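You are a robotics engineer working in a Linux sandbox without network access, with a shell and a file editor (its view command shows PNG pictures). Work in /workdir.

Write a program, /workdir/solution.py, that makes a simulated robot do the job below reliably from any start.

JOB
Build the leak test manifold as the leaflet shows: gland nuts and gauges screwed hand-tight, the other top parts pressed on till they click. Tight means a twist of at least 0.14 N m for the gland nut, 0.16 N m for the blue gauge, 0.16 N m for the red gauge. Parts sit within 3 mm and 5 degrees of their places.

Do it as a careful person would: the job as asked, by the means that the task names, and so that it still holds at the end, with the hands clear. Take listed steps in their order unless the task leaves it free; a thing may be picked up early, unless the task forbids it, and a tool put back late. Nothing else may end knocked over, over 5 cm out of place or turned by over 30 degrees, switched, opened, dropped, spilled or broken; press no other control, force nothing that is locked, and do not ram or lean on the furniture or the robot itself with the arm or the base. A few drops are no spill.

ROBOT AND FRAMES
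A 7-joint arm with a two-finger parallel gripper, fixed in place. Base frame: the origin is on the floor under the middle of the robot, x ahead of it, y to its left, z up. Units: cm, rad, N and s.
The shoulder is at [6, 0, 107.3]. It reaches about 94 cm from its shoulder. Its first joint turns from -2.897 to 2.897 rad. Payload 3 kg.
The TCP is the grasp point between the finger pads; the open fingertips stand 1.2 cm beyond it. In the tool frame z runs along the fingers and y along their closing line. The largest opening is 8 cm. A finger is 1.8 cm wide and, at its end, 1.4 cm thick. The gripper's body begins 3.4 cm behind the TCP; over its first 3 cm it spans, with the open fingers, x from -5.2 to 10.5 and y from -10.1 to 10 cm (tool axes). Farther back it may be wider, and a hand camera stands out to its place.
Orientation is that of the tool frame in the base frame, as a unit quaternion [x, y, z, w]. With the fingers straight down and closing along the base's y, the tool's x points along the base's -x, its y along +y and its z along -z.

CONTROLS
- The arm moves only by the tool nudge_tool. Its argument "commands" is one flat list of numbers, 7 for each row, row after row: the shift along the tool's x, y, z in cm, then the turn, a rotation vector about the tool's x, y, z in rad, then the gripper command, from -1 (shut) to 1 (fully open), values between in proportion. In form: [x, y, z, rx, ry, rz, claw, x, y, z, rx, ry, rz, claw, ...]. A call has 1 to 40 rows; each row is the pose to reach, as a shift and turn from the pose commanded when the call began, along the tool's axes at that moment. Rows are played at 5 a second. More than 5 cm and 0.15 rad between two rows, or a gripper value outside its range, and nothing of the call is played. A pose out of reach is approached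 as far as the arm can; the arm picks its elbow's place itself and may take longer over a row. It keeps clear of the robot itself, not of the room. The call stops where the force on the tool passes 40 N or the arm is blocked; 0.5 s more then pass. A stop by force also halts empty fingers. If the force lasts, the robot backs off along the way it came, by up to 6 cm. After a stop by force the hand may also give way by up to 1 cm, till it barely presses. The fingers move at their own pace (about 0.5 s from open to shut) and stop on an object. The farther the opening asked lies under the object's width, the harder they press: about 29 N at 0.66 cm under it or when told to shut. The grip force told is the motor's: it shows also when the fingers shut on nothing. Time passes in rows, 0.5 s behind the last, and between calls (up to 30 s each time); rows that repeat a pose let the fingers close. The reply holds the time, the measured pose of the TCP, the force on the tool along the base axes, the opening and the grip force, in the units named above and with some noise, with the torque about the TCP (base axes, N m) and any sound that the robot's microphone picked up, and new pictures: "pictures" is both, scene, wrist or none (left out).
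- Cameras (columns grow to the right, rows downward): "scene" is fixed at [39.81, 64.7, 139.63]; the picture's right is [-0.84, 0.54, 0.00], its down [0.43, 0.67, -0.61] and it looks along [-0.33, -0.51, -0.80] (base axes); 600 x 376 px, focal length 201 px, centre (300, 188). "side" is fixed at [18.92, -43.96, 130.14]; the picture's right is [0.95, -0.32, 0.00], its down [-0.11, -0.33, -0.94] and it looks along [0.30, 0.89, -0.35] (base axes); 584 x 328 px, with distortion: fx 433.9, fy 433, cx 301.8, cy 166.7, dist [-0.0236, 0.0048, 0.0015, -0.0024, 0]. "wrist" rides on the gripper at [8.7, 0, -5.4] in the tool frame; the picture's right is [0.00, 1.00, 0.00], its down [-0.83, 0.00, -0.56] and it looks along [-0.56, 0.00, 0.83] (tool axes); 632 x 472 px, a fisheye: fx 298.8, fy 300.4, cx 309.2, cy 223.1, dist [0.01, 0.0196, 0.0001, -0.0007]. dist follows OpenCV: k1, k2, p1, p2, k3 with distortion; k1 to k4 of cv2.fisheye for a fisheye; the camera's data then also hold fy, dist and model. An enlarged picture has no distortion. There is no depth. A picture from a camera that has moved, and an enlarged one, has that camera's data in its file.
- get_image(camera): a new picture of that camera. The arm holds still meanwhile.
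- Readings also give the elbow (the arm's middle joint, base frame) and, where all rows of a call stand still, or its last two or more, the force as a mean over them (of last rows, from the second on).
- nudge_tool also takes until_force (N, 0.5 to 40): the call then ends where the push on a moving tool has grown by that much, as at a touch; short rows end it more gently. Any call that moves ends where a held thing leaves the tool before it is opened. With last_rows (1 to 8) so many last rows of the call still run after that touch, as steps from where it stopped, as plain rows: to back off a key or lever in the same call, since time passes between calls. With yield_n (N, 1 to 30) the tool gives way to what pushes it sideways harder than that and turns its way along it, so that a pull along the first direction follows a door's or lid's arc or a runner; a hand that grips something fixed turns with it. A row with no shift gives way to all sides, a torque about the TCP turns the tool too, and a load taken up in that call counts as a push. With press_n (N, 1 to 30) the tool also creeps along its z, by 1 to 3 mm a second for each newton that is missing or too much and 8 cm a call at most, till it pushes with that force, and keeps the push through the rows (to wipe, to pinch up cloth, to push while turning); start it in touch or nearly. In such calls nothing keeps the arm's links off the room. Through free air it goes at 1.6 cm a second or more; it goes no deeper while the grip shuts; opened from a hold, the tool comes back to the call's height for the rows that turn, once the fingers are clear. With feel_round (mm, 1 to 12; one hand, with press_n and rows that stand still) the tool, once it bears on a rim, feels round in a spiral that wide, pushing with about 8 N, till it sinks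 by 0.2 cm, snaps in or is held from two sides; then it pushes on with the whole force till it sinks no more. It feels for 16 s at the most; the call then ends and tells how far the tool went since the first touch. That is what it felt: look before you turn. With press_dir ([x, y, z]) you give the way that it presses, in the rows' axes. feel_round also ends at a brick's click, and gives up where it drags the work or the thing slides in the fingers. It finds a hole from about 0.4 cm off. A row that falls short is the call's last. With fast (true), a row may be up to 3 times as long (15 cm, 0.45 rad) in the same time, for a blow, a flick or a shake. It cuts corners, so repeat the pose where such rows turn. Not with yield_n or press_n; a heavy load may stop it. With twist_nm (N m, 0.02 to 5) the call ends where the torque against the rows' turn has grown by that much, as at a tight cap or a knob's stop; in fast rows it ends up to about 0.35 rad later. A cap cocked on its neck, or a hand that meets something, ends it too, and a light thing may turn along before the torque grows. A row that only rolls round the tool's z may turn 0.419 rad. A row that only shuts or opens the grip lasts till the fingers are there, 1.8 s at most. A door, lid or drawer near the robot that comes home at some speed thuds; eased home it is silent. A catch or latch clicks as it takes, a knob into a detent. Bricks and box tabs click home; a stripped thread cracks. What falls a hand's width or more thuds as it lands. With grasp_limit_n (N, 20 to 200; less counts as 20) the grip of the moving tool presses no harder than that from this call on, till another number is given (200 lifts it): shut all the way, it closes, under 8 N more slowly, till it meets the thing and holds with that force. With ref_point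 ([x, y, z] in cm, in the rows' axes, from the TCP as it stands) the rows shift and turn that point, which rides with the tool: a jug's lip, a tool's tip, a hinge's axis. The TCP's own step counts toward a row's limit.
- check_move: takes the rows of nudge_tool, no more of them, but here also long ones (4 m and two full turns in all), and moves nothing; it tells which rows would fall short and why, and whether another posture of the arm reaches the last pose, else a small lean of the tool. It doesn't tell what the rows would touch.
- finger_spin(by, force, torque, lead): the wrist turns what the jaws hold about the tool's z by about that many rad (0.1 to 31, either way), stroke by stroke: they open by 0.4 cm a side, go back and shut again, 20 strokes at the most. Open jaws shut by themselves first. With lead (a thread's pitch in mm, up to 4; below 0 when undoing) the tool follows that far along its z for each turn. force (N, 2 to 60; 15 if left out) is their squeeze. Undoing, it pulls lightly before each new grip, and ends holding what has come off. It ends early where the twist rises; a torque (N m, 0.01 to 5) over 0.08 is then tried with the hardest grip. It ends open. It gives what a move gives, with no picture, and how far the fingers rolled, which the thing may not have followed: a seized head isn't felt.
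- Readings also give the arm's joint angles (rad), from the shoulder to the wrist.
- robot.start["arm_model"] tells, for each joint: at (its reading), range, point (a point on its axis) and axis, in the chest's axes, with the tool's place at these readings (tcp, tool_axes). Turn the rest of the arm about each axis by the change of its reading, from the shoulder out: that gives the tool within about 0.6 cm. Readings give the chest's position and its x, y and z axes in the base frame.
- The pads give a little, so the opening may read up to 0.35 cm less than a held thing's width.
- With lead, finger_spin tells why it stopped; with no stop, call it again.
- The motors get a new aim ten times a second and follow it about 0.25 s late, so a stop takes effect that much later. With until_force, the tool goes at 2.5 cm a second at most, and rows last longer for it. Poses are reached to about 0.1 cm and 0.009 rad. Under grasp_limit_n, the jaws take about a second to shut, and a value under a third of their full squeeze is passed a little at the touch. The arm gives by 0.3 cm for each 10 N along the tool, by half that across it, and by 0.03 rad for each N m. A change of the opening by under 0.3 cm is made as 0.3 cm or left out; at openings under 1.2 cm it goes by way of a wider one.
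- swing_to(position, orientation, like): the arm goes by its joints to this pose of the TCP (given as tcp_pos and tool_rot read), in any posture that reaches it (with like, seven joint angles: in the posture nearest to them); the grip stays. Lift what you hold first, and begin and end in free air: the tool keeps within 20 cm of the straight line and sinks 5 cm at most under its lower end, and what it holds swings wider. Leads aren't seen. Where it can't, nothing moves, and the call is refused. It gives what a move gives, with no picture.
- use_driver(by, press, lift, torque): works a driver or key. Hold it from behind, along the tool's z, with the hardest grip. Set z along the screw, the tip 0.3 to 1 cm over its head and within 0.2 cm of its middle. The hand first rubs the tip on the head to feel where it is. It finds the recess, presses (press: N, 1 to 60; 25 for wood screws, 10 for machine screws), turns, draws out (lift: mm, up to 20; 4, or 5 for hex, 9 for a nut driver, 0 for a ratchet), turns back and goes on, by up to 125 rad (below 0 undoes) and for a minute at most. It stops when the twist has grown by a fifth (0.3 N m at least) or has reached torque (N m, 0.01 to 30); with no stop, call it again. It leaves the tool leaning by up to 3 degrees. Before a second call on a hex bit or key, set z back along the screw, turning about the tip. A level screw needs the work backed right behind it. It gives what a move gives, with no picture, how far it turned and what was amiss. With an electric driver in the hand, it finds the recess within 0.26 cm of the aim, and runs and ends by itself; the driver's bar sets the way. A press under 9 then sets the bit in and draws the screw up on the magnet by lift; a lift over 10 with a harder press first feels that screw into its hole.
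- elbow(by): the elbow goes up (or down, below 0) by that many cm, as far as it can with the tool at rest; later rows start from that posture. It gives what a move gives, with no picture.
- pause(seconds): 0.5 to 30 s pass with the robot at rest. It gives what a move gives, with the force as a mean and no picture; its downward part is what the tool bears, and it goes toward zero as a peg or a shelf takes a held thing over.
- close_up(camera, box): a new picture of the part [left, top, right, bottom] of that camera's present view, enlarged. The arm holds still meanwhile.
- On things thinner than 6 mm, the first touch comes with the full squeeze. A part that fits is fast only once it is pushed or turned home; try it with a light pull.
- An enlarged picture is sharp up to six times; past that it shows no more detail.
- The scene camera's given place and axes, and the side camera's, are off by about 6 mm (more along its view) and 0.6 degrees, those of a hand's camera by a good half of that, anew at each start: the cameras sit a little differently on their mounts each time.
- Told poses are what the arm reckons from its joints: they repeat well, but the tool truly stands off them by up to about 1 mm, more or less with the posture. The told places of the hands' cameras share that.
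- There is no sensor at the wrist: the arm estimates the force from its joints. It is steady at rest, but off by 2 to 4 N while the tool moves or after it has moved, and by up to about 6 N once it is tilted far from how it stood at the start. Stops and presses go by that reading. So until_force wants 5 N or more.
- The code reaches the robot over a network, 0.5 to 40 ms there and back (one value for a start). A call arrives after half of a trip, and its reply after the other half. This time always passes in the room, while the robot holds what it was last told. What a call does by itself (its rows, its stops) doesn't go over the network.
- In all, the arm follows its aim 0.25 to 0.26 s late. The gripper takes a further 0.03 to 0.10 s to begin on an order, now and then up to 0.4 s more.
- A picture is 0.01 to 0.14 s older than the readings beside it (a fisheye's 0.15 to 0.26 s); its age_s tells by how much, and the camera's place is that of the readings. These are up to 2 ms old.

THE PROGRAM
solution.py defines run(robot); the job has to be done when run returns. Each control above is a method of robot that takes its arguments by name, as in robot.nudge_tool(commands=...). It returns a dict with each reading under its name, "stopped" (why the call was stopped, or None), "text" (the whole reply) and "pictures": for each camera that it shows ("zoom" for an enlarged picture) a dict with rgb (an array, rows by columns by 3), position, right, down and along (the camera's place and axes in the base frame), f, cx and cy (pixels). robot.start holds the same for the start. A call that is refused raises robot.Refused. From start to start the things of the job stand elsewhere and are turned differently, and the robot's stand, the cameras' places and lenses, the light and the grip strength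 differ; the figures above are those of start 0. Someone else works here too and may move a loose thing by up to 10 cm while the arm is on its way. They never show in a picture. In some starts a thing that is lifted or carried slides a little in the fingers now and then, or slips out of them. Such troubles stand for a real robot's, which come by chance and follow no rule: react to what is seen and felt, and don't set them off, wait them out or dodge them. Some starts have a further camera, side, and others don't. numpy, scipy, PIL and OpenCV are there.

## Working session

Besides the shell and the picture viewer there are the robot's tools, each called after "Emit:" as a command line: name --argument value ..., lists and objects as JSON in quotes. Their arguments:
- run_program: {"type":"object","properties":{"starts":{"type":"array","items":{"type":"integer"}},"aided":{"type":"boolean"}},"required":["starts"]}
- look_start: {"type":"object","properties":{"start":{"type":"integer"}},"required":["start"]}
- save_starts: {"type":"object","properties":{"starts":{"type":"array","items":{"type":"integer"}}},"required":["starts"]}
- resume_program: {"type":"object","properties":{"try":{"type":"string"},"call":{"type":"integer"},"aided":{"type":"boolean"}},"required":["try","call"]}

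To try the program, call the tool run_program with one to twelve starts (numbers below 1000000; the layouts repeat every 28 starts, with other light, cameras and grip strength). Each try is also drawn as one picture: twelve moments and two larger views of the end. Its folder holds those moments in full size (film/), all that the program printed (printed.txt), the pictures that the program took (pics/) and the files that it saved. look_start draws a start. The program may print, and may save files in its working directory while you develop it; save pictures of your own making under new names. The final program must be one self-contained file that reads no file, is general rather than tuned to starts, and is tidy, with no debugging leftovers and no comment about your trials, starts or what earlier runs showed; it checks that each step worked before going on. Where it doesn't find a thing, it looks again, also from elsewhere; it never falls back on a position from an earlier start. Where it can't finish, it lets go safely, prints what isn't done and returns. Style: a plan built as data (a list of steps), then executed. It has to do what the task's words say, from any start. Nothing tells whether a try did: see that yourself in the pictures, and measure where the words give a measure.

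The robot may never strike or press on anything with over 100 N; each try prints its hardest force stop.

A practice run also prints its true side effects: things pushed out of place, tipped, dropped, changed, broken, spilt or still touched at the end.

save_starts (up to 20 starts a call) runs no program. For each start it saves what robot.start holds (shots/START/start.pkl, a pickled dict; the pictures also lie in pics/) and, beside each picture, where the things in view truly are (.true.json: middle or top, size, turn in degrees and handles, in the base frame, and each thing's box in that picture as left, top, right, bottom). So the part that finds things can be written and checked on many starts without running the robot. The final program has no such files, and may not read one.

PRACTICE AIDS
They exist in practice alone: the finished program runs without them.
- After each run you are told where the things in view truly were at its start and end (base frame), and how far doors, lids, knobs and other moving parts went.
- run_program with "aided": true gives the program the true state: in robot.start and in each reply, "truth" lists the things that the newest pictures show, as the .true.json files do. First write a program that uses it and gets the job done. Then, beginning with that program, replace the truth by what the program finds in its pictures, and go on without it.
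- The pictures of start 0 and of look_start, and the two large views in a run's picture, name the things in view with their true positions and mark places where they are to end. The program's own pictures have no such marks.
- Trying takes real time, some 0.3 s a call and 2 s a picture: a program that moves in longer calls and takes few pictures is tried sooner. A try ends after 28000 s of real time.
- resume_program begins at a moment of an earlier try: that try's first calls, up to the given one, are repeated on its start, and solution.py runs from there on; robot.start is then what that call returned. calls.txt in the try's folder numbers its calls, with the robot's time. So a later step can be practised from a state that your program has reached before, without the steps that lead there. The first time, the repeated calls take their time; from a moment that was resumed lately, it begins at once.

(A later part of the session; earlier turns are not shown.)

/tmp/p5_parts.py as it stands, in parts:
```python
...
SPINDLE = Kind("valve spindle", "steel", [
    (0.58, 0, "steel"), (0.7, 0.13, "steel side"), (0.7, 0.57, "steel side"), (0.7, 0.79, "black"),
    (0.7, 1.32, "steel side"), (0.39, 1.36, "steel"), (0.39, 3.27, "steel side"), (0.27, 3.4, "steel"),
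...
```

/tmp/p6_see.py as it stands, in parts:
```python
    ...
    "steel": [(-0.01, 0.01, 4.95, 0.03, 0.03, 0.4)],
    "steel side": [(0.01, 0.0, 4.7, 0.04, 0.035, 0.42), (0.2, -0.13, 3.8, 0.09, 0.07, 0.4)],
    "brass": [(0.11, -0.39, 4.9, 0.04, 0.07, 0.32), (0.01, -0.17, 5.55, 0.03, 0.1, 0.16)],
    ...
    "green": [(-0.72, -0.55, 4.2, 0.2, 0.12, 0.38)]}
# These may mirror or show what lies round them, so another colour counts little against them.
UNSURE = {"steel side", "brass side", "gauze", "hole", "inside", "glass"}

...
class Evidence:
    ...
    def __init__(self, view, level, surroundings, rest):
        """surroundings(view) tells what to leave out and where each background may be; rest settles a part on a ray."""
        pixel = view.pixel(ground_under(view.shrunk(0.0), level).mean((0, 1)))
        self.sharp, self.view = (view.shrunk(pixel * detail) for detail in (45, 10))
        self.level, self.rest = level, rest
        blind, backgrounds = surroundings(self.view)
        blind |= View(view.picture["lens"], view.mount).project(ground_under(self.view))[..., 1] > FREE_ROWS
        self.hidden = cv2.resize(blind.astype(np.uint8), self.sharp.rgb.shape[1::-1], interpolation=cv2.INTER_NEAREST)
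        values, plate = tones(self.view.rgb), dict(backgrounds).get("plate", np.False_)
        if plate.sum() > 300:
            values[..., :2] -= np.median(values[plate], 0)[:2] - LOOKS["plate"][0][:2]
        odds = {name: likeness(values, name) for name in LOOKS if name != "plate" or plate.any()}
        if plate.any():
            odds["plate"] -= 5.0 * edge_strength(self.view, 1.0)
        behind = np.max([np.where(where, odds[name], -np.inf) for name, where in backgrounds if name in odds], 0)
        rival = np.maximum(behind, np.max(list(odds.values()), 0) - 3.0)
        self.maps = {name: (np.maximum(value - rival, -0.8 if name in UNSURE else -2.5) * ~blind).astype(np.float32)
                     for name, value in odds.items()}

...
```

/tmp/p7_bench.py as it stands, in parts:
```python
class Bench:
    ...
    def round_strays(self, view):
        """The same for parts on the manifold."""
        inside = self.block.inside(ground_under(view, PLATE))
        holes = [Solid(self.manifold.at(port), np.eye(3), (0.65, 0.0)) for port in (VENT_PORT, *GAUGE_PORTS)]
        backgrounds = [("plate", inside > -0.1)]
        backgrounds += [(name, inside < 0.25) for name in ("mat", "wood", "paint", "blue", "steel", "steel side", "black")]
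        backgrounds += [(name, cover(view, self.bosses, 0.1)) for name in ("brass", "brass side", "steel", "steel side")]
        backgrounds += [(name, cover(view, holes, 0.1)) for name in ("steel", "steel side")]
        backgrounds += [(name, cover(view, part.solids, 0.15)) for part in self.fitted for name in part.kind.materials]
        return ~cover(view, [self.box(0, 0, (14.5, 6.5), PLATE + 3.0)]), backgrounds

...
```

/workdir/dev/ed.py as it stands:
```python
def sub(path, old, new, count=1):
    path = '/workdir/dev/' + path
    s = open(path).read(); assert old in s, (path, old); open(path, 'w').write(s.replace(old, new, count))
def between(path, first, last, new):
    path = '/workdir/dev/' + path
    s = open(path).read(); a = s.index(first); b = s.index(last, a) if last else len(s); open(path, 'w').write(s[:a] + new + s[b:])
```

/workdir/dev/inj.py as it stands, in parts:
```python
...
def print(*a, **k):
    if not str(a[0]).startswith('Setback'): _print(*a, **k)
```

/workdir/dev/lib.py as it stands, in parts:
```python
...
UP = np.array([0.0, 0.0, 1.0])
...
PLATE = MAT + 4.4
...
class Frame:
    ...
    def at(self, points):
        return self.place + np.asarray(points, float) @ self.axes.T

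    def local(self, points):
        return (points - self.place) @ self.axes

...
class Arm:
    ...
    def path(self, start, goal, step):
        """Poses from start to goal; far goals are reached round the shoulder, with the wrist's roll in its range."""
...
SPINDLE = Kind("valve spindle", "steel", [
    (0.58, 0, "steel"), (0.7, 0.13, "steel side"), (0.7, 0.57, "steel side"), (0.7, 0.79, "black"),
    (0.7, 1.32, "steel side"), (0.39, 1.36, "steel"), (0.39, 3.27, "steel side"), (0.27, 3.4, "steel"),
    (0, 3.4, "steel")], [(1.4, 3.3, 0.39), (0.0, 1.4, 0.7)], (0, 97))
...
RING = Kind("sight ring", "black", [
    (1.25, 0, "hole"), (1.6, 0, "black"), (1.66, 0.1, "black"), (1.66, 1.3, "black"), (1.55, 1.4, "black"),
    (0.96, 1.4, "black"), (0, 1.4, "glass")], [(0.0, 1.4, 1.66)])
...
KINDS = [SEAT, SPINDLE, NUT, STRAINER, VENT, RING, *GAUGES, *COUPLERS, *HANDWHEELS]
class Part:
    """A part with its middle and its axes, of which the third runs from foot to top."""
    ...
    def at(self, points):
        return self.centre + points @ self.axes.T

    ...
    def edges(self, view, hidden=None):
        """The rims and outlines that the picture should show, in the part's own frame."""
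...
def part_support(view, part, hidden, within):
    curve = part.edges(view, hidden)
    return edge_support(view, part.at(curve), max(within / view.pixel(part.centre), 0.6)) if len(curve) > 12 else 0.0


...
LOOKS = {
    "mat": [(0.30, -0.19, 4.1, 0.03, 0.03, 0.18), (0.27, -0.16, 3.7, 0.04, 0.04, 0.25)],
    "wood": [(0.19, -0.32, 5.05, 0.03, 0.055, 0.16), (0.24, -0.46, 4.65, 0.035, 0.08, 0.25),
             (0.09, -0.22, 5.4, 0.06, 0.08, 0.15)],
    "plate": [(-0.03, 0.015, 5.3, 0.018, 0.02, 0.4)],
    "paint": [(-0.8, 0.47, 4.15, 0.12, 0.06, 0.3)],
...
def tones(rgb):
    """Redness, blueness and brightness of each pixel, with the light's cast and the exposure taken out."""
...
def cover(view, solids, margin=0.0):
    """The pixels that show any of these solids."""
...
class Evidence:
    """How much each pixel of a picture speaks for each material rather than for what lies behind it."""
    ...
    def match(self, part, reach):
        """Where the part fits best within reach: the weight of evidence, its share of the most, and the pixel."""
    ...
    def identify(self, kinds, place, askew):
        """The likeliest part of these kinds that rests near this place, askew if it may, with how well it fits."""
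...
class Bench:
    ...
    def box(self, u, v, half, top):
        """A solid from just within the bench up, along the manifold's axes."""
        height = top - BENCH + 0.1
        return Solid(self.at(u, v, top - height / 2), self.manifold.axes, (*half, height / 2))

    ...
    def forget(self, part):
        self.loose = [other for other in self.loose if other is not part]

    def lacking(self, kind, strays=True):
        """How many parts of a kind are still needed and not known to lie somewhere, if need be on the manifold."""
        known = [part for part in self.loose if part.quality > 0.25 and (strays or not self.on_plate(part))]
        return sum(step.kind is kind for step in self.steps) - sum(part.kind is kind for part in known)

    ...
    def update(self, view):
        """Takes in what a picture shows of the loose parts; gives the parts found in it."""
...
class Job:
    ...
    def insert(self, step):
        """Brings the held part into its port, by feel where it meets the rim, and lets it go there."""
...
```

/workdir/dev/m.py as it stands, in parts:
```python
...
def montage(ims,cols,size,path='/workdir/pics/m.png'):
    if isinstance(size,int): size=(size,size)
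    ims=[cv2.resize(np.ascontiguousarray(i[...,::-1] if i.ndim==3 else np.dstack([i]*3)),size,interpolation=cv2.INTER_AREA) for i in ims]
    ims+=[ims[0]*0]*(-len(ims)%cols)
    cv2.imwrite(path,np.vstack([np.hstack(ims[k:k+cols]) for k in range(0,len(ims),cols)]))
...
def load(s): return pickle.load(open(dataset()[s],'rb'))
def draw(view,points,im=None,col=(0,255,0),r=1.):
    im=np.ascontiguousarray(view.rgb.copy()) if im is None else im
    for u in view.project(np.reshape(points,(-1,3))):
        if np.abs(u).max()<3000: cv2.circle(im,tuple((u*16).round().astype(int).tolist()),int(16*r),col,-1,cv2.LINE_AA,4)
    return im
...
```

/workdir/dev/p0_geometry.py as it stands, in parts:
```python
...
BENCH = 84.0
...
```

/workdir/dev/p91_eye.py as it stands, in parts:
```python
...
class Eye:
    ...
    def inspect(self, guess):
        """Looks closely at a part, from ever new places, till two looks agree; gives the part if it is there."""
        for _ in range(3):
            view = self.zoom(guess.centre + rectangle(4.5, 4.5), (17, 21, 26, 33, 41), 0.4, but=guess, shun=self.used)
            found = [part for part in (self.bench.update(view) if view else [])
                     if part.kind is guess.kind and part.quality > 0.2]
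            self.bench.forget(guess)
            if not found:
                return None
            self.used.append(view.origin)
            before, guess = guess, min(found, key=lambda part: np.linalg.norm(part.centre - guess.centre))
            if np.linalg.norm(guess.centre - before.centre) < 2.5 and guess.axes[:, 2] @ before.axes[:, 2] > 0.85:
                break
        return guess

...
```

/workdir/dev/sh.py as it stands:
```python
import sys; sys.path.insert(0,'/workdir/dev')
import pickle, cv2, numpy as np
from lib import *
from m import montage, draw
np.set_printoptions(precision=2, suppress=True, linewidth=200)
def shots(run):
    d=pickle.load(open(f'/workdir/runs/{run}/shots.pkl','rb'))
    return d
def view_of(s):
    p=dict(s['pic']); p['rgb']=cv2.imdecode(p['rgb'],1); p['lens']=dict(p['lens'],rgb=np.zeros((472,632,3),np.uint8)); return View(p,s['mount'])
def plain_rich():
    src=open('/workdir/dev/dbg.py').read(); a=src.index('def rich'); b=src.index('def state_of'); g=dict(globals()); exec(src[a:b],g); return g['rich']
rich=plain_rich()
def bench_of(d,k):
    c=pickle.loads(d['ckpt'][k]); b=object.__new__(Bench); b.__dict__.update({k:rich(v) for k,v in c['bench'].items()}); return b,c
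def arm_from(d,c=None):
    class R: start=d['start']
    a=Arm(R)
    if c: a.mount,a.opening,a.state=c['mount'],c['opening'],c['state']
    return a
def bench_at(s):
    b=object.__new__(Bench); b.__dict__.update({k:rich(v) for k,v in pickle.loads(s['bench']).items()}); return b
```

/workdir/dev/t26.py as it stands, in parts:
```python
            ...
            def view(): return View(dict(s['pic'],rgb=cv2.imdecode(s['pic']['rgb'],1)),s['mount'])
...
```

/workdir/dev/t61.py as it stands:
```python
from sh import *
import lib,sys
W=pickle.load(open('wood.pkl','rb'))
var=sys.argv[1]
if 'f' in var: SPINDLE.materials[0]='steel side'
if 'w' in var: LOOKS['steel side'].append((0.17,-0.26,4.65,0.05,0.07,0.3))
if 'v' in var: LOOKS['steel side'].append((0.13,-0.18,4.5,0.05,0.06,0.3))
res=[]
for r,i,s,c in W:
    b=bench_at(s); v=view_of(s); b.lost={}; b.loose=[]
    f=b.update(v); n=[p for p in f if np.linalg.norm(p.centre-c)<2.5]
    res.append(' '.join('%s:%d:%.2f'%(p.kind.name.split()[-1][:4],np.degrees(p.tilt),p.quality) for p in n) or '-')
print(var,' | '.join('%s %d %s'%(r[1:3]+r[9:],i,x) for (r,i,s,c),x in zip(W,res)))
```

```bash
cd /workdir/dev; cat >> sh.py <<'E'
_bench_at=bench_at
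def bench_at(s):
    b=_bench_at(s)
    if not hasattr(b,'top'): b.top=b.box(4.35,4.7,(39.65,29.3),BENCH)
    return b
E
export OMP_NUM_THREADS=1; (python3 t61.py 0 > /tmp/a0; python3 t61.py fw > /tmp/a2) & (python3 t61.py f > /tmp/a1; python3 t61.py fv > /tmp/a3); wait; cat /tmp/a0 /tmp/a1 /tmp/a2 /tmp/a3
```

```text
0 265 2 spin:96:0.32 | 265 3 seat:90:0.34 | 265 21 spin:96:0.47 | 265 22 spin:97:0.44 | 275 2 spin:97:0.31 | 275 3 seat:90:0.35 | 275 20 spin:95:0.46 | 275 21 spin:97:0.45 | 268 2 spin:1:0.34 | 268 3 spin:0:0.31 | 268 18 spin:96:0.20 | 268 19 spin:96:0.41 | 268 20 spin:97:0.32 | 2936 2 spin:98:0.22 | 2936 3 spin:96:0.19 | 2936 28 spin:95:0.20 | 2936 29 spin:97:0.19 | 2936 30 spin:97:0.44 | 2936 31 spin:96:0.18 | 2936 32 spin:96:0.37 | 2936 33 spin:96:0.19 | 2936 34 spin:97:0.40 | 2936 37 spin:97:0.24 | 2936 38 spin:97:0.29 | 2936 46 spin:97:0.22 | 2936 52 spin:95:0.41 | 2936 53 spin:96:0.40 | 2610 3 spin:98:0.20 | 2610 34 spin:97:0.42 | 2610 38 seat:90:0.32 | 2610 39 spin:97:0.40 | 2610 40 spin:96:0.39 | 2610 57 spin:96:0.30 | 2610 59 spin:95:0.37 | 2710 3 spin:98:0.23 | 2710 21 spin:97:0.15 | 2710 22 spin:96:0.35 | 2710 23 spin:96:0.18 | 2710 24 spin:96:0.41 | 2710 25 spin:96:0.22
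f 265 2 spin:96:0.38 | 265 3 spin:96:0.34 | 265 21 spin:96:0.47 | 265 22 spin:97:0.44 | 275 2 spin:97:0.37 | 275 3 spin:97:0.33 | 275 20 spin:95:0.48 | 275 21 spin:97:0.45 | 268 2 spin:96:0.37 | 268 3 spin:97:0.33 | 268 18 spin:97:0.39 | 268 19 spin:96:0.44 | 268 20 spin:97:0.39 | 2936 2 spin:97:0.36 | 2936 3 spin:97:0.33 | 2936 28 spin:97:0.31 | 2936 29 spin:98:0.29 | 2936 30 spin:97:0.46 | 2936 31 spin:97:0.32 | 2936 32 spin:96:0.40 | 2936 33 spin:99:0.29 | 2936 34 spin:97:0.43 | 2936 37 spin:97:0.37 | 2936 38 spin:96:0.34 | 2936 46 spin:97:0.37 | 2936 52 spin:95:0.43 | 2936 53 spin:96:0.39 | 2610 3 spin:97:0.34 | 2610 34 spin:97:0.42 | 2610 38 spin:97:0.32 | 2610 39 spin:97:0.40 | 2610 40 spin:96:0.41 | 2610 57 spin:96:0.37 | 2610 59 spin:95:0.38 | 2710 3 spin:97:0.33 | 2710 21 spin:99:0.24 | 2710 22 spin:96:0.42 | 2710 23 spin:99:0.27 | 2710 24 spin:96:0.44 | 2710 25 spin:97:0.34
fw 265 2 spin:96:0.51 | 265 3 spin:96:0.46 | 265 21 spin:95:0.58 | 265 22 spin:97:0.55 | 275 2 spin:97:0.49 | 275 3 spin:97:0.48 | 275 20 spin:95:0.59 | 275 21 spin:97:0.55 | 268 2 spin:97:0.48 | 268 3 spin:97:0.48 | 268 18 spin:97:0.56 | 268 19 spin:96:0.60 | 268 20 spin:97:0.55 | 2936 2 spin:97:0.51 | 2936 3 spin:97:0.48 | 2936 28 spin:97:0.48 | 2936 29 spin:97:0.49 | 2936 30 spin:95:0.64 | 2936 31 spin:97:0.50 | 2936 32 spin:96:0.56 | 2936 33 spin:97:0.49 | 2936 34 spin:97:0.60 | 2936 37 spin:97:0.54 | 2936 38 spin:96:0.47 | 2936 46 spin:98:0.54 | 2936 52 spin:95:0.64 | 2936 53 spin:96:0.53 | 2610 3 spin:97:0.52 | 2610 34 spin:97:0.52 | 2610 38 spin:97:0.50 | 2610 39 spin:97:0.53 | 2610 40 spin:96:0.58 | 2610 57 spin:96:0.53 | 2610 59 spin:95:0.58 | 2710 3 spin:97:0.51 | 2710 21 spin:97:0.46 | 2710 22 spin:95:0.60 | 2710 23 spin:97:0.47 | 2710 24 spin:96:0.63 | 2710 25 spin:97:0.48
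fv 265 2 spin:96:0.45 | 265 3 spin:96:0.39 | 265 21 spin:95:0.59 | 265 22 spin:97:0.55 | 275 2 spin:97:0.41 | 275 3 spin:97:0.41 | 275 20 spin:95:0.58 | 275 21 spin:97:0.56 | 268 2 spin:97:0.42 | 268 3 spin:97:0.41 | 268 18 spin:97:0.46 | 268 19 spin:96:0.56 | 268 20 spin:97:0.48 | 2936 2 spin:97:0.45 | 2936 3 spin:97:0.42 | 2936 28 spin:97:0.42 | 2936 29 spin:97:0.41 | 2936 30 spin:97:0.60 | 2936 31 spin:97:0.42 | 2936 32 spin:96:0.51 | 2936 33 spin:97:0.42 | 2936 34 spin:97:0.55 | 2936 37 spin:97:0.47 | 2936 38 spin:96:0.42 | 2936 46 spin:97:0.46 | 2936 52 spin:95:0.58 | 2936 53 spin:96:0.50 | 2610 3 spin:97:0.44 | 2610 34 spin:97:0.51 | 2610 38 spin:97:0.43 | 2610 39 spin:97:0.51 | 2610 40 spin:96:0.49 | 2610 57 spin:96:0.47 | 2610 59 spin:95:0.51 | 2710 3 spin:96:0.44 | 2710 21 spin:97:0.36 | 2710 22 spin:96:0.53 | 2710 23 spin:99:0.36 | 2710 24 spin:96:0.56 | 2710 25 spin:97:0.41
```

```bash
cd /workdir/dev; cat > t62.py <<'E'
from sh import *
import lib,sys,glob,os
var=sys.argv[1]
if 'f' in var: SPINDLE.materials[0]='steel side'
if 'w' in var: LOOKS['steel side'].append((0.17,-0.26,4.65,0.05,0.07,0.3))
for r in sorted(glob.glob('/workdir/runs/02[6-9]_start*')):
    if not os.path.exists(r+'/shots.pkl'): continue
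    d=pickle.load(open(r+'/shots.pkl','rb')); first=next(s for s in d['shots'] if s['bench']); b=bench_at(first); b.loose=[]; b.lost={}
    for s in d['shots'][:6]: b.update(view_of(dict(s,mount=first['mount'])))
    print(var,os.path.basename(r),len(b.loose),[(k.name,b.lacking(k)) for k in KINDS if b.lacking(k)],[(p.kind.name,round(p.quality,2),b.manifold.local(p.centre)[:2].round()) for p in b.loose if p.quality<.35],flush=True)
E
export OMP_NUM_THREADS=1; time (python3 t62.py 0 > /tmp/a0 & python3 t62.py fw > /tmp/a1; wait); cat /tmp/a0 /tmp/a1 | sed 's/np.float[0-9]*//g; s/array//g'
```

```text
0 026_start10 19 [('valve spindle', 1), ('gland nut', 1), ('gauze strainer', -1)] [('gauze strainer', (0.3), ([-20.,   3.])), ('sight ring', (0.29), ([1., 8.])), ('valve spindle', (0.2), ([34.,  8.]))]
0 026_start11 19 [('gland nut', 1)] [('gland nut', (0.25), ([-30., -18.]))]
0 026_start12 19 [] [('blue gauge', (0.32), ([24.,  2.]))]
0 026_start13 19 [] []
0 026_start5 19 [('valve seat', -1), ('valve spindle', 1)] [('valve seat', (0.34), ([32., -9.])), ('red gauge', (0.25), ([24., -5.]))]
0 026_start7 19 [] []
0 026_start8 19 [] [('valve spindle', (0.31), ([32., -7.]))]
0 026_start9 19 [] []
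0 027_start10 19 [('valve spindle', 1)] [('sight ring', (0.29), ([1., 7.])), ('valve spindle', (0.23), ([34.,  8.]))]
0 027_start12 19 [] [('blue gauge', (0.32), ([24.,  2.]))]
0 027_start14 19 [] []
0 027_start15 19 [] []
0 027_start16 20 [('valve spindle', 1), ('gauze strainer', 1)] [('gauze strainer', (0.21), ([-31.,  -2.])), ('valve spindle', (0.2), ([-18.,  -0.])), ('gland nut', (0.17), ([-31.,   9.]))]
0 027_start17 19 [] []
0 027_start18 19 [('red gauge', 1)] [('red gauge', (0.25), ([24., -6.]))]
0 027_start5 19 [('valve seat', -1), ('valve spindle', 1)] [('valve seat', (0.35), ([32., -9.])), ('red gauge', (0.25), ([24., -5.]))]
0 028_start19 19 [] [('valve spindle', (0.35), ([  5., -21.]))]
0 028_start20 18 [('gland nut', 1)] []
0 028_start21 19 [] []
0 028_start22 19 [] []
0 028_start23 19 [] []
0 028_start24 19 [] []
0 028_start25 19 [('valve seat', 1)] [('valve seat', (0.17), ([10.,  7.]))]
0 028_start26 19 [] []
0 029_start27 19 [] []
0 029_start31 19 [] []
0 029_start34 19 [] []
0 029_start36 19 [('valve spindle', 1)] [('valve spindle', (0.19), ([34., -7.]))]
0 029_start39 19 [] []
0 029_start47 19 [] []
0 029_start48 18 [('valve seat', -1), ('valve spindle', 1), ('gland nut', 1)] [('valve spindle', (0.33), ([1., 9.]))]
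0 029_start51 19 [] []
fw 026_start10 19 [('valve seat', -1), ('gland nut', 1)] [('valve seat', (0.31), ([-20.,   4.])), ('sight ring', (0.29), ([1., 8.]))]
fw 026_start11 19 [('gland nut', 1)] [('gland nut', (0.25), ([-30., -18.]))]
fw 026_start12 19 [] [('blue gauge', (0.32), ([24.,  2.]))]
fw 026_start13 19 [] []
fw 026_start5 19 [] [('red gauge', (0.25), ([24., -5.]))]
fw 026_start7 20 [] [('valve spindle', (0.15), ([-3.,  7.]))]
fw 026_start8 19 [] []
fw 026_start9 19 [] []
fw 027_start10 19 [('gland nut', 1), ('gauze strainer', -1)] [('gauze strainer', (0.31), ([-20.,   3.])), ('sight ring', (0.29), ([1., 7.]))]
fw 027_start12 19 [] [('blue gauge', (0.32), ([24.,  2.]))]
fw 027_start14 19 [] []
fw 027_start15 19 [] []
fw 027_start16 20 [('valve spindle', 1), ('gauze strainer', 1)] [('gauze strainer', (0.21), ([-31.,  -2.])), ('valve spindle', (0.2), ([-18.,  -0.])), ('gland nut', (0.17), ([-31.,   9.]))]
fw 027_start17 19 [] []
fw 027_start18 19 [('red gauge', 1)] [('red gauge', (0.25), ([24., -6.]))]
fw 027_start5 19 [] [('red gauge', (0.25), ([24., -5.]))]
fw 028_start19 19 [] [('valve spindle', (0.28), ([  6., -22.]))]
fw 028_start20 18 [('gland nut', 1)] []
fw 028_start21 19 [] []
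fw 028_start22 19 [] []
fw 028_start23 19 [] []
fw 028_start24 19 [] []
fw 028_start25 21 [('valve seat', 1)] [('valve spindle', (0.22), ([-18., -24.])), ('valve spindle', (0.18), ([-21., -24.])), ('valve seat', (0.17), ([10.,  7.]))]
fw 028_start26 19 [] []
fw 029_start27 20 [] [('gauze strainer', (0.21), ([5., 7.]))]
fw 029_start31 19 [] []
fw 029_start34 19 [] []
fw 029_start36 19 [] []
fw 029_start39 19 [] []
fw 029_start47 19 [] []
fw 029_start48 18 [('valve seat', -1), ('valve spindle', 1), ('gland nut', 1)] [('valve spindle', (0.34), ([1., 9.]))]
fw 029_start51 19 [] []
real	9m12.673s
user	18m11.715s
sys	0m1.365s
```

```bash
cd /workdir/dev; cat > /tmp/e.py <<'E'
import sys; sys.path.insert(0,'/workdir/dev')
from ed import *
sub('p5_parts.py','''    (0.58, 0, "steel"), (0.7, 0.13''','''    (0.58, 0, "steel side"), (0.7, 0.13''')
sub('p6_see.py','''(0.2, -0.13, 3.8, 0.09, 0.07, 0.4)],''','''(0.2, -0.13, 3.8, 0.09, 0.07, 0.4),
                   (0.17, -0.26, 4.65, 0.05, 0.07, 0.3)],''')
sub('p91_eye.py','''            self.bench.forget(guess)
            if not found:
                return None
            self.used.append(view.origin)
''','''            self.bench.forget(guess)
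            self.used += [view.origin] if view else []
            if not found:
                return None
''')
E
python3 /tmp/e.py; cd ..; dev/build.sh dev/dbg.py; for s in 27 31; do awk '/^== 11/,/^== 12/' runs/029_start$s/log.txt | grep -v "^     #" | cut -c1-200 | head -24; done
cat > dev/t63.py <<'E'
from sh import *
ims=[]
for r in ('029_start27','029_start31'):
    d=shots(r); S=[(i,s) for i,s in enumerate(d['shots']) if s['step']==11 and 'seek_lost' in s['by']]
    print(r,[i for i,s in S]); ims+=[view_of(s).rgb for i,s in S[:6]]
montage(ims,4,400)
E
rm -f pics/m.png; cd dev; python3 t63.py
```

```text
== 11 sight ring call 527 clock 1155.1 real 1170
  inspect sight ring [  1.7 -12. ] z84.91 tilt 0 q0.73 moved 0.0  err [ 0.06 -0.04  0.01] tilt 0
  pick pitch 0 lean 0 cost 1.6 w 3.32 held [0.   0.   1.05] 
  insert
  DROP sight ring at [ 0.3 -0.2] height 8.8 tilt 0 
  !! the sight ring has slipped out
  recover
  scan [-0.   2.8] 13.0 0.15 [('sight ring', 1)] []
  scan [-0.   2.8] 7.0 0.15 [('sight ring', 1)] []
  scan [0. 0.] 6.5 0.15 [('sight ring', 1)] []
  scan [-9.  0.] 6.5 0.15 [('sight ring', 1)] []
  scan [ 9. -0.] 6.5 0.15 [('sight ring', 1)] []
  scan [  0. -13.] 13.0 0.0 [('sight ring', 1)] []
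  scan [0. 5.] 13.0 0.0 [('sight ring', 1)] []
  scan [ 22. -13.] 13.0 0.0 [('sight ring', 1)] []
  scan [22.  5.] 13.0 0.0 [('sight ring', 1)] []
  scan [-22. -13.] 13.0 0.0 [('sight ring', 1)] []
  scan [-22.   5.] 13.0 0.0 [('sight ring', 1)] []
  scan [-26. -18.] 8.0 0.3 [('sight ring', 1)] []
  scan [-13. -18.] 8.0 0.3 [('sight ring', 1)] []
  scan [  0. -18.] 8.0 0.3 [('sight ring', 1)] []
  scan [ 13. -18.] 8.0 0.3 [('sight ring', 1)] []
  scan [ 26. -18.] 8.0 0.3 [('sight ring', 1)] []
  scan [-26.  -7.] 8.0 0.3 [('sight ring', 1)] []
== 11 sight ring call 344 clock 795.2 real 799
  inspect sight ring [-23.3  -4.7] z84.91 tilt 0 q0.73 moved 0.3  err [-0.19 -0.04  0.01] tilt 0
  pick pitch 0 lean 0 cost 0.7 w 3.32 held [0.  0.  0.8] 
  insert
  !! the sight ring has slipped out
  recover
  scan [-7.6  1.5] 13.0 0.15 [('sight ring', 1)] []
  scan [-7.6  1.5] 7.0 0.15 [('sight ring', 1)] []
  scan [0. 0.] 6.5 0.15 [('sight ring', 1)] []
  scan [-9.  0.] 6.5 0.15 [('sight ring', 1)] []
  scan [ 9. -0.] 6.5 0.15 [('sight ring', 1)] []
  scan [ -0. -13.] 13.0 0.0 [('sight ring', 1)] []
  scan [0. 5.] 13.0 0.0 [('sight ring', 1)] []
  scan [ 22. -13.] 13.0 0.0 [('sight ring', 1)] []
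  scan [22.  5.] 13.0 0.0 [('sight ring', 1)] []
  scan [-22. -13.] 13.0 0.0 [('sight ring', 1)] []
  scan [-22.   5.] 13.0 0.0 [] [('sight ring', '[-12.8   0.2] z89.30 tilt 177 q0.34', 'err [-0.   -0.04  0.  ] tilt 0')]
  inspect sight ring None at [-12.8   0.2] z89.30 tilt 177 q0.12  None
  scan [-12.8   0.2] [('sight ring', 1)] []
  scan [-26. -18.] 8.0 0.3 [('sight ring', 1)] []
  scan [-13. -18.] 8.0 0.3 [('sight ring', 1)] []
  scan [  0. -18.] 8.0 0.3 [('sight ring', 1)] []
  scan [ 13. -18.] 8.0 0.3 [('sight ring', 1)] []
  scan [ 26. -18.] 8.0 0.3 [('sight ring', 1)] []
029_start27 [53, 54, 55, 56, 57]
029_start31 [30, 31, 32, 33, 34]
```

View /workdir/pics/m.png

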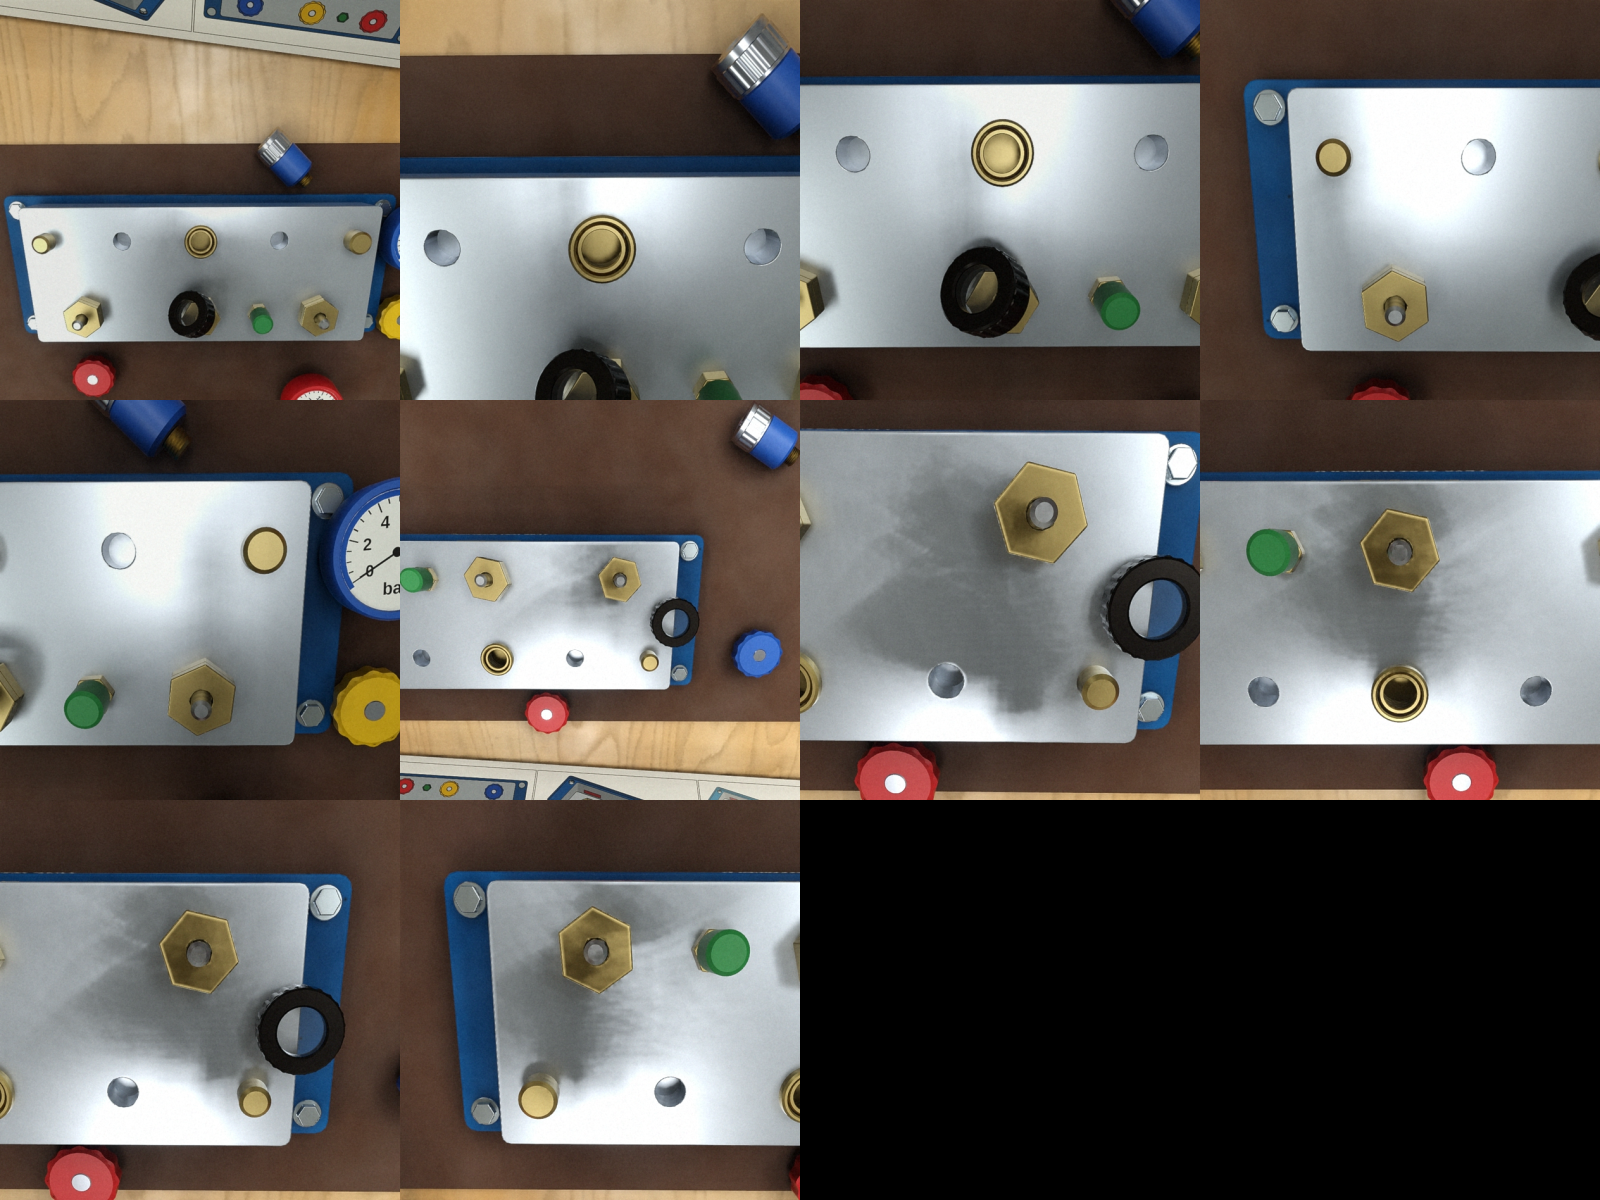

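```bash
cd /workdir/dev; cat > t64.py <<'E'
from sh import *
import lib
ims=[]
for r,ii in (('029_start27',(53,55)),('029_start31',(30,31,33))):
    d=shots(r)
    for i in ii:
        s=d['shots'][i]; b=bench_at(s); v=view_of(s)
        e=Evidence(v,PLATE,b.round_strays,b.perch)
        t=[x for x in s['truth'] if x['name']=='sight ring']
        c=np.array(t[0]['centre']) if t else None
        vals=tones(e.view.rgb); dark=(vals[...,2]<np.percentile(vals[...,2],30))&cover(e.view,Part(RING,c,np.eye(3)).solids)
        print(r,i,t and (t[0]['centre'],t[0]['tilt']),'ring tones',np.median(vals[dark],0),vals[dark].std(0),'rgb',np.median(e.view.rgb[dark],0),'black map',np.median(e.maps['black'][dark]))
        p=e.identify([RING],c-UP*.7,True); print('   ',p.centre-c,np.degrees(p.tilt),p.quality, e.match(p,0.1)[:2], part_support(e.sharp,p,e.hidden,.045))
        ims+=[draw(e.sharp,p.at(p.edges(e.sharp)[:,0])),np.clip(e.maps['black']*40+100,0,255).astype(np.uint8)]
montage(ims,4,380)
E
rm -f ../pics/m.png; python3 t64.py
```

```text
029_start27 53 ([35.1, 46.0, 90.8], 42) ring tones [ 0.07 -0.11  3.04] [0.09 0.1  0.43] rgb [16. 13. 11.] black map 0.0
    [-0.23  0.74  0.96] 90.10352755753092 0.2245958268375678 (np.float64(2.7898219278238603), np.float64(0.166199997572871)) 0.30030638
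029_start27 55 ([35.1, 46.0, 90.8], 42) ring tones [ 0.09 -0.09  3.15] [0.08 0.07 0.33] rgb [11.  9.  8.] black map 0.55451167
    [0.05 0.01 0.  ] 3.368510589029551 0.2293973335675283 (np.float64(3.464453628908322), np.float64(0.11623894253006475)) 0.49101925
029_start31 30 ([6.8, 63.3, 89.3], 0) ring tones [ 0.07 -0.05  3.45] [0.14 0.13 0.2 ] rgb [32. 30. 28.] black map 0.0
    [-0.04  0.04  0.  ] 1.1678309817538723 0.16272812817744978 (np.float64(1.3736565228577446), np.float64(0.04425974911863699)) 0.5808919
029_start31 31 ([6.8, 63.3, 89.3], 0) ring tones [ 0.07 -0.07  3.7 ] [0.21 0.17 0.4 ] rgb [34. 34. 32.] black map 0.0
    [-0.17  0.04  0.  ] 9.944137051536881 0.19529276622132993 (np.float64(2.72252211303263), np.float64(0.0865331059008573)) 0.65656567
029_start31 33 ([6.8, 63.3, 89.3], 0) ring tones [ 0.09 -0.07  3.36] [0.15 0.12 0.27] rgb [24. 21. 19.] black map 0.0
    [-0.23 -0.02 -0.  ] 2.149927893209507 0.20982834905013398 (np.float64(2.3700226511914924), np.float64(0.07708056586474671)) 0.5983307
```

View /workdir/pics/m.png

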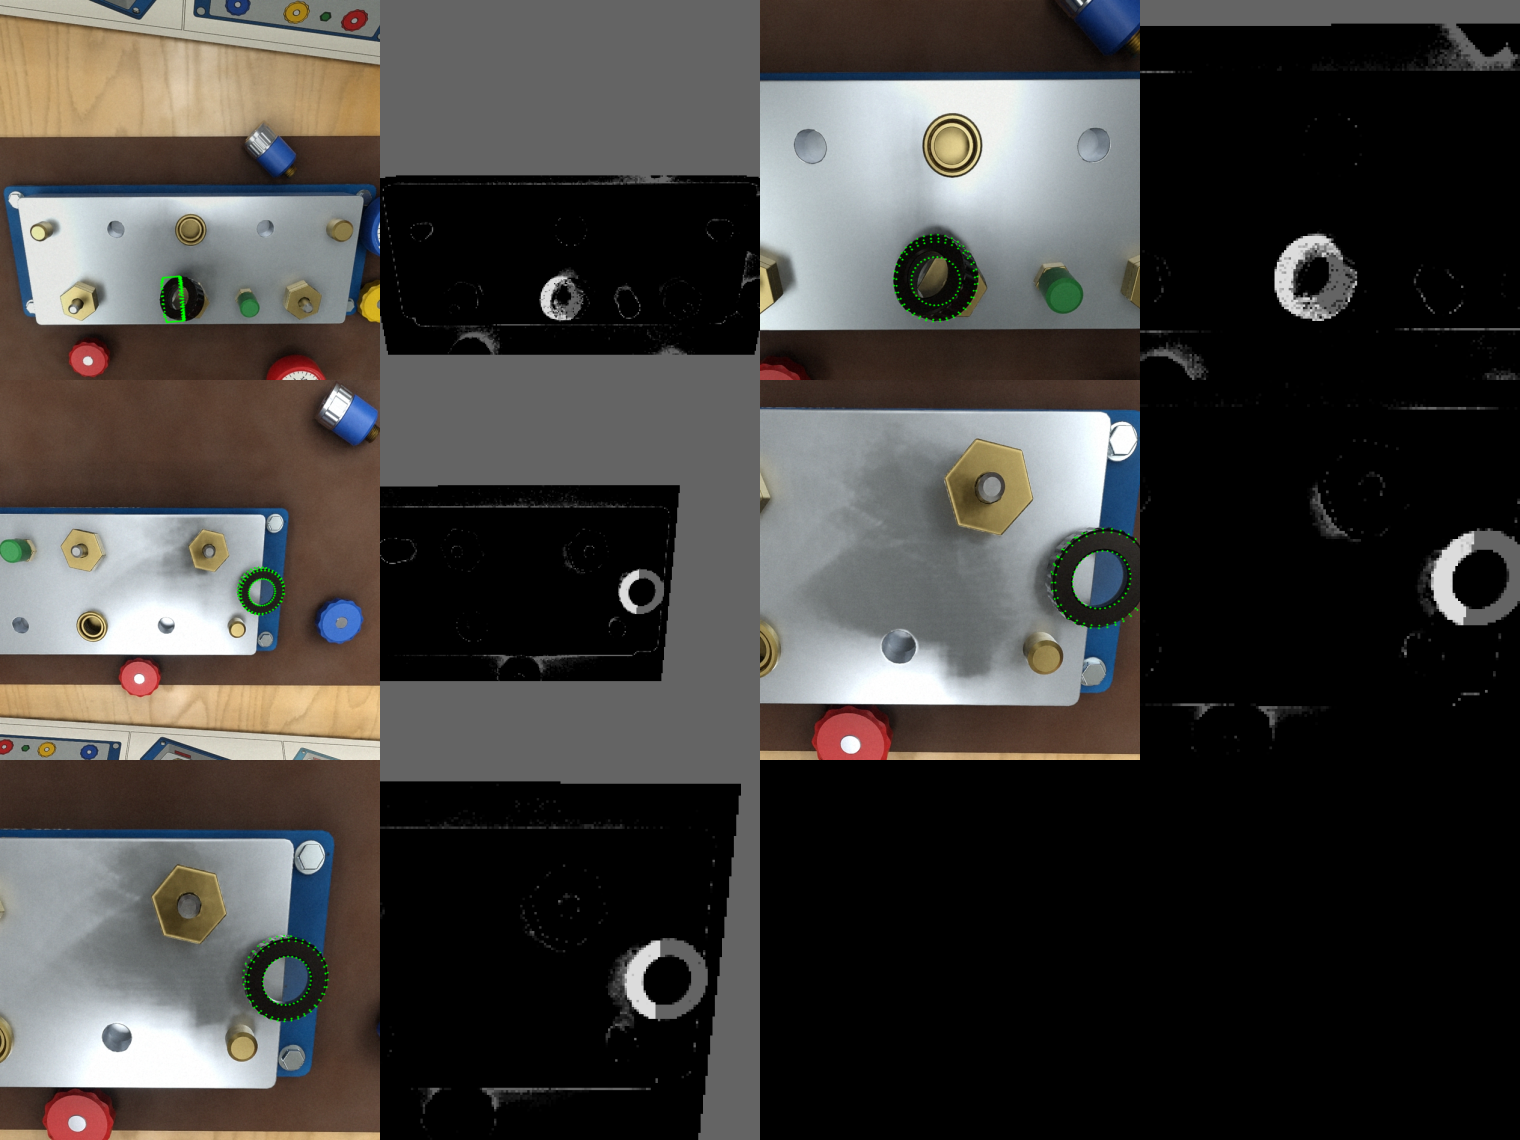

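```bash
cd /workdir/dev; cat > /tmp/e.py <<'E'
import sys; sys.path.insert(0,'/workdir/dev')
from ed import *
sub('p6_see.py','''# These may mirror or show what lies round them, so another colour counts little against them.
UNSURE = {"steel side", "brass side", "gauze", "hole", "inside", "glass"}''','''# These may mirror or show what lies round them, so another colour counts no more than this against them.
UNSURE = {"steel side": 0.8, "brass side": 0.8, "gauze": 0.8, "hole": 0.8, "inside": 0.8, "glass": 0.1}''')
sub('p6_see.py','''-0.8 if name in UNSURE else -2.5)''','''-UNSURE.get(name, 2.5))''')
sub('p7_bench.py','''        backgrounds += [(name, cover(view, part.solids, 0.15)) for part in self.fitted for name in part.kind.materials]''','''        backgrounds += [(name, cover(view, part.solids, 0.15)) for part in self.fitted for name in part.kind.materials
                        if name != "black" or part.kind is RING]''')
E
python3 /tmp/e.py; cd ..; dev/build.sh dev/dbg.py; cd dev; rm -f ../pics/m.png; python3 t64.py
```

```text
029_start27 53 ([35.1, 46.0, 90.8], 42) ring tones [ 0.07 -0.11  3.04] [0.09 0.1  0.43] rgb [16. 13. 11.] black map 0.72806585
    [0.12 0.22 0.  ] 2.8414776990833044 0.24990868365723484 (np.float64(4.935034765315346), np.float64(0.1653940761869043)) 0.3838009
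029_start27 55 ([35.1, 46.0, 90.8], 42) ring tones [ 0.09 -0.09  3.15] [0.08 0.07 0.33] rgb [11.  9.  8.] black map 1.5082963
    [0.05 0.01 0.  ] 3.368510589029551 0.3319224125872981 (np.float64(6.928080993569056), np.float64(0.23245016233883556)) 0.49101925
029_start31 30 ([6.8, 63.3, 89.3], 0) ring tones [ 0.07 -0.05  3.45] [0.14 0.13 0.2 ] rgb [32. 30. 28.] black map 0.0
    [-0.04  0.04  0.  ] 1.1678309817538723 0.26224507122711704 (np.float64(3.7088483372457848), np.float64(0.11950054048742138)) 0.5808919
029_start31 31 ([6.8, 63.3, 89.3], 0) ring tones [ 0.07 -0.07  3.7 ] [0.21 0.17 0.4 ] rgb [34. 34. 32.] black map 0.0
    [-0.17  0.04  0.  ] 9.944137051536881 0.29750780455543335 (np.float64(5.226222307319422), np.float64(0.16611113871796646)) 0.65656567
029_start31 33 ([6.8, 63.3, 89.3], 0) ring tones [ 0.09 -0.07  3.36] [0.15 0.12 0.27] rgb [24. 21. 19.] black map 0.0
    [-0.23 -0.02 -0.  ] 2.149927893209507 0.2965327451852616 (np.float64(4.709198002872397), np.float64(0.15315788085318638)) 0.5983307
```

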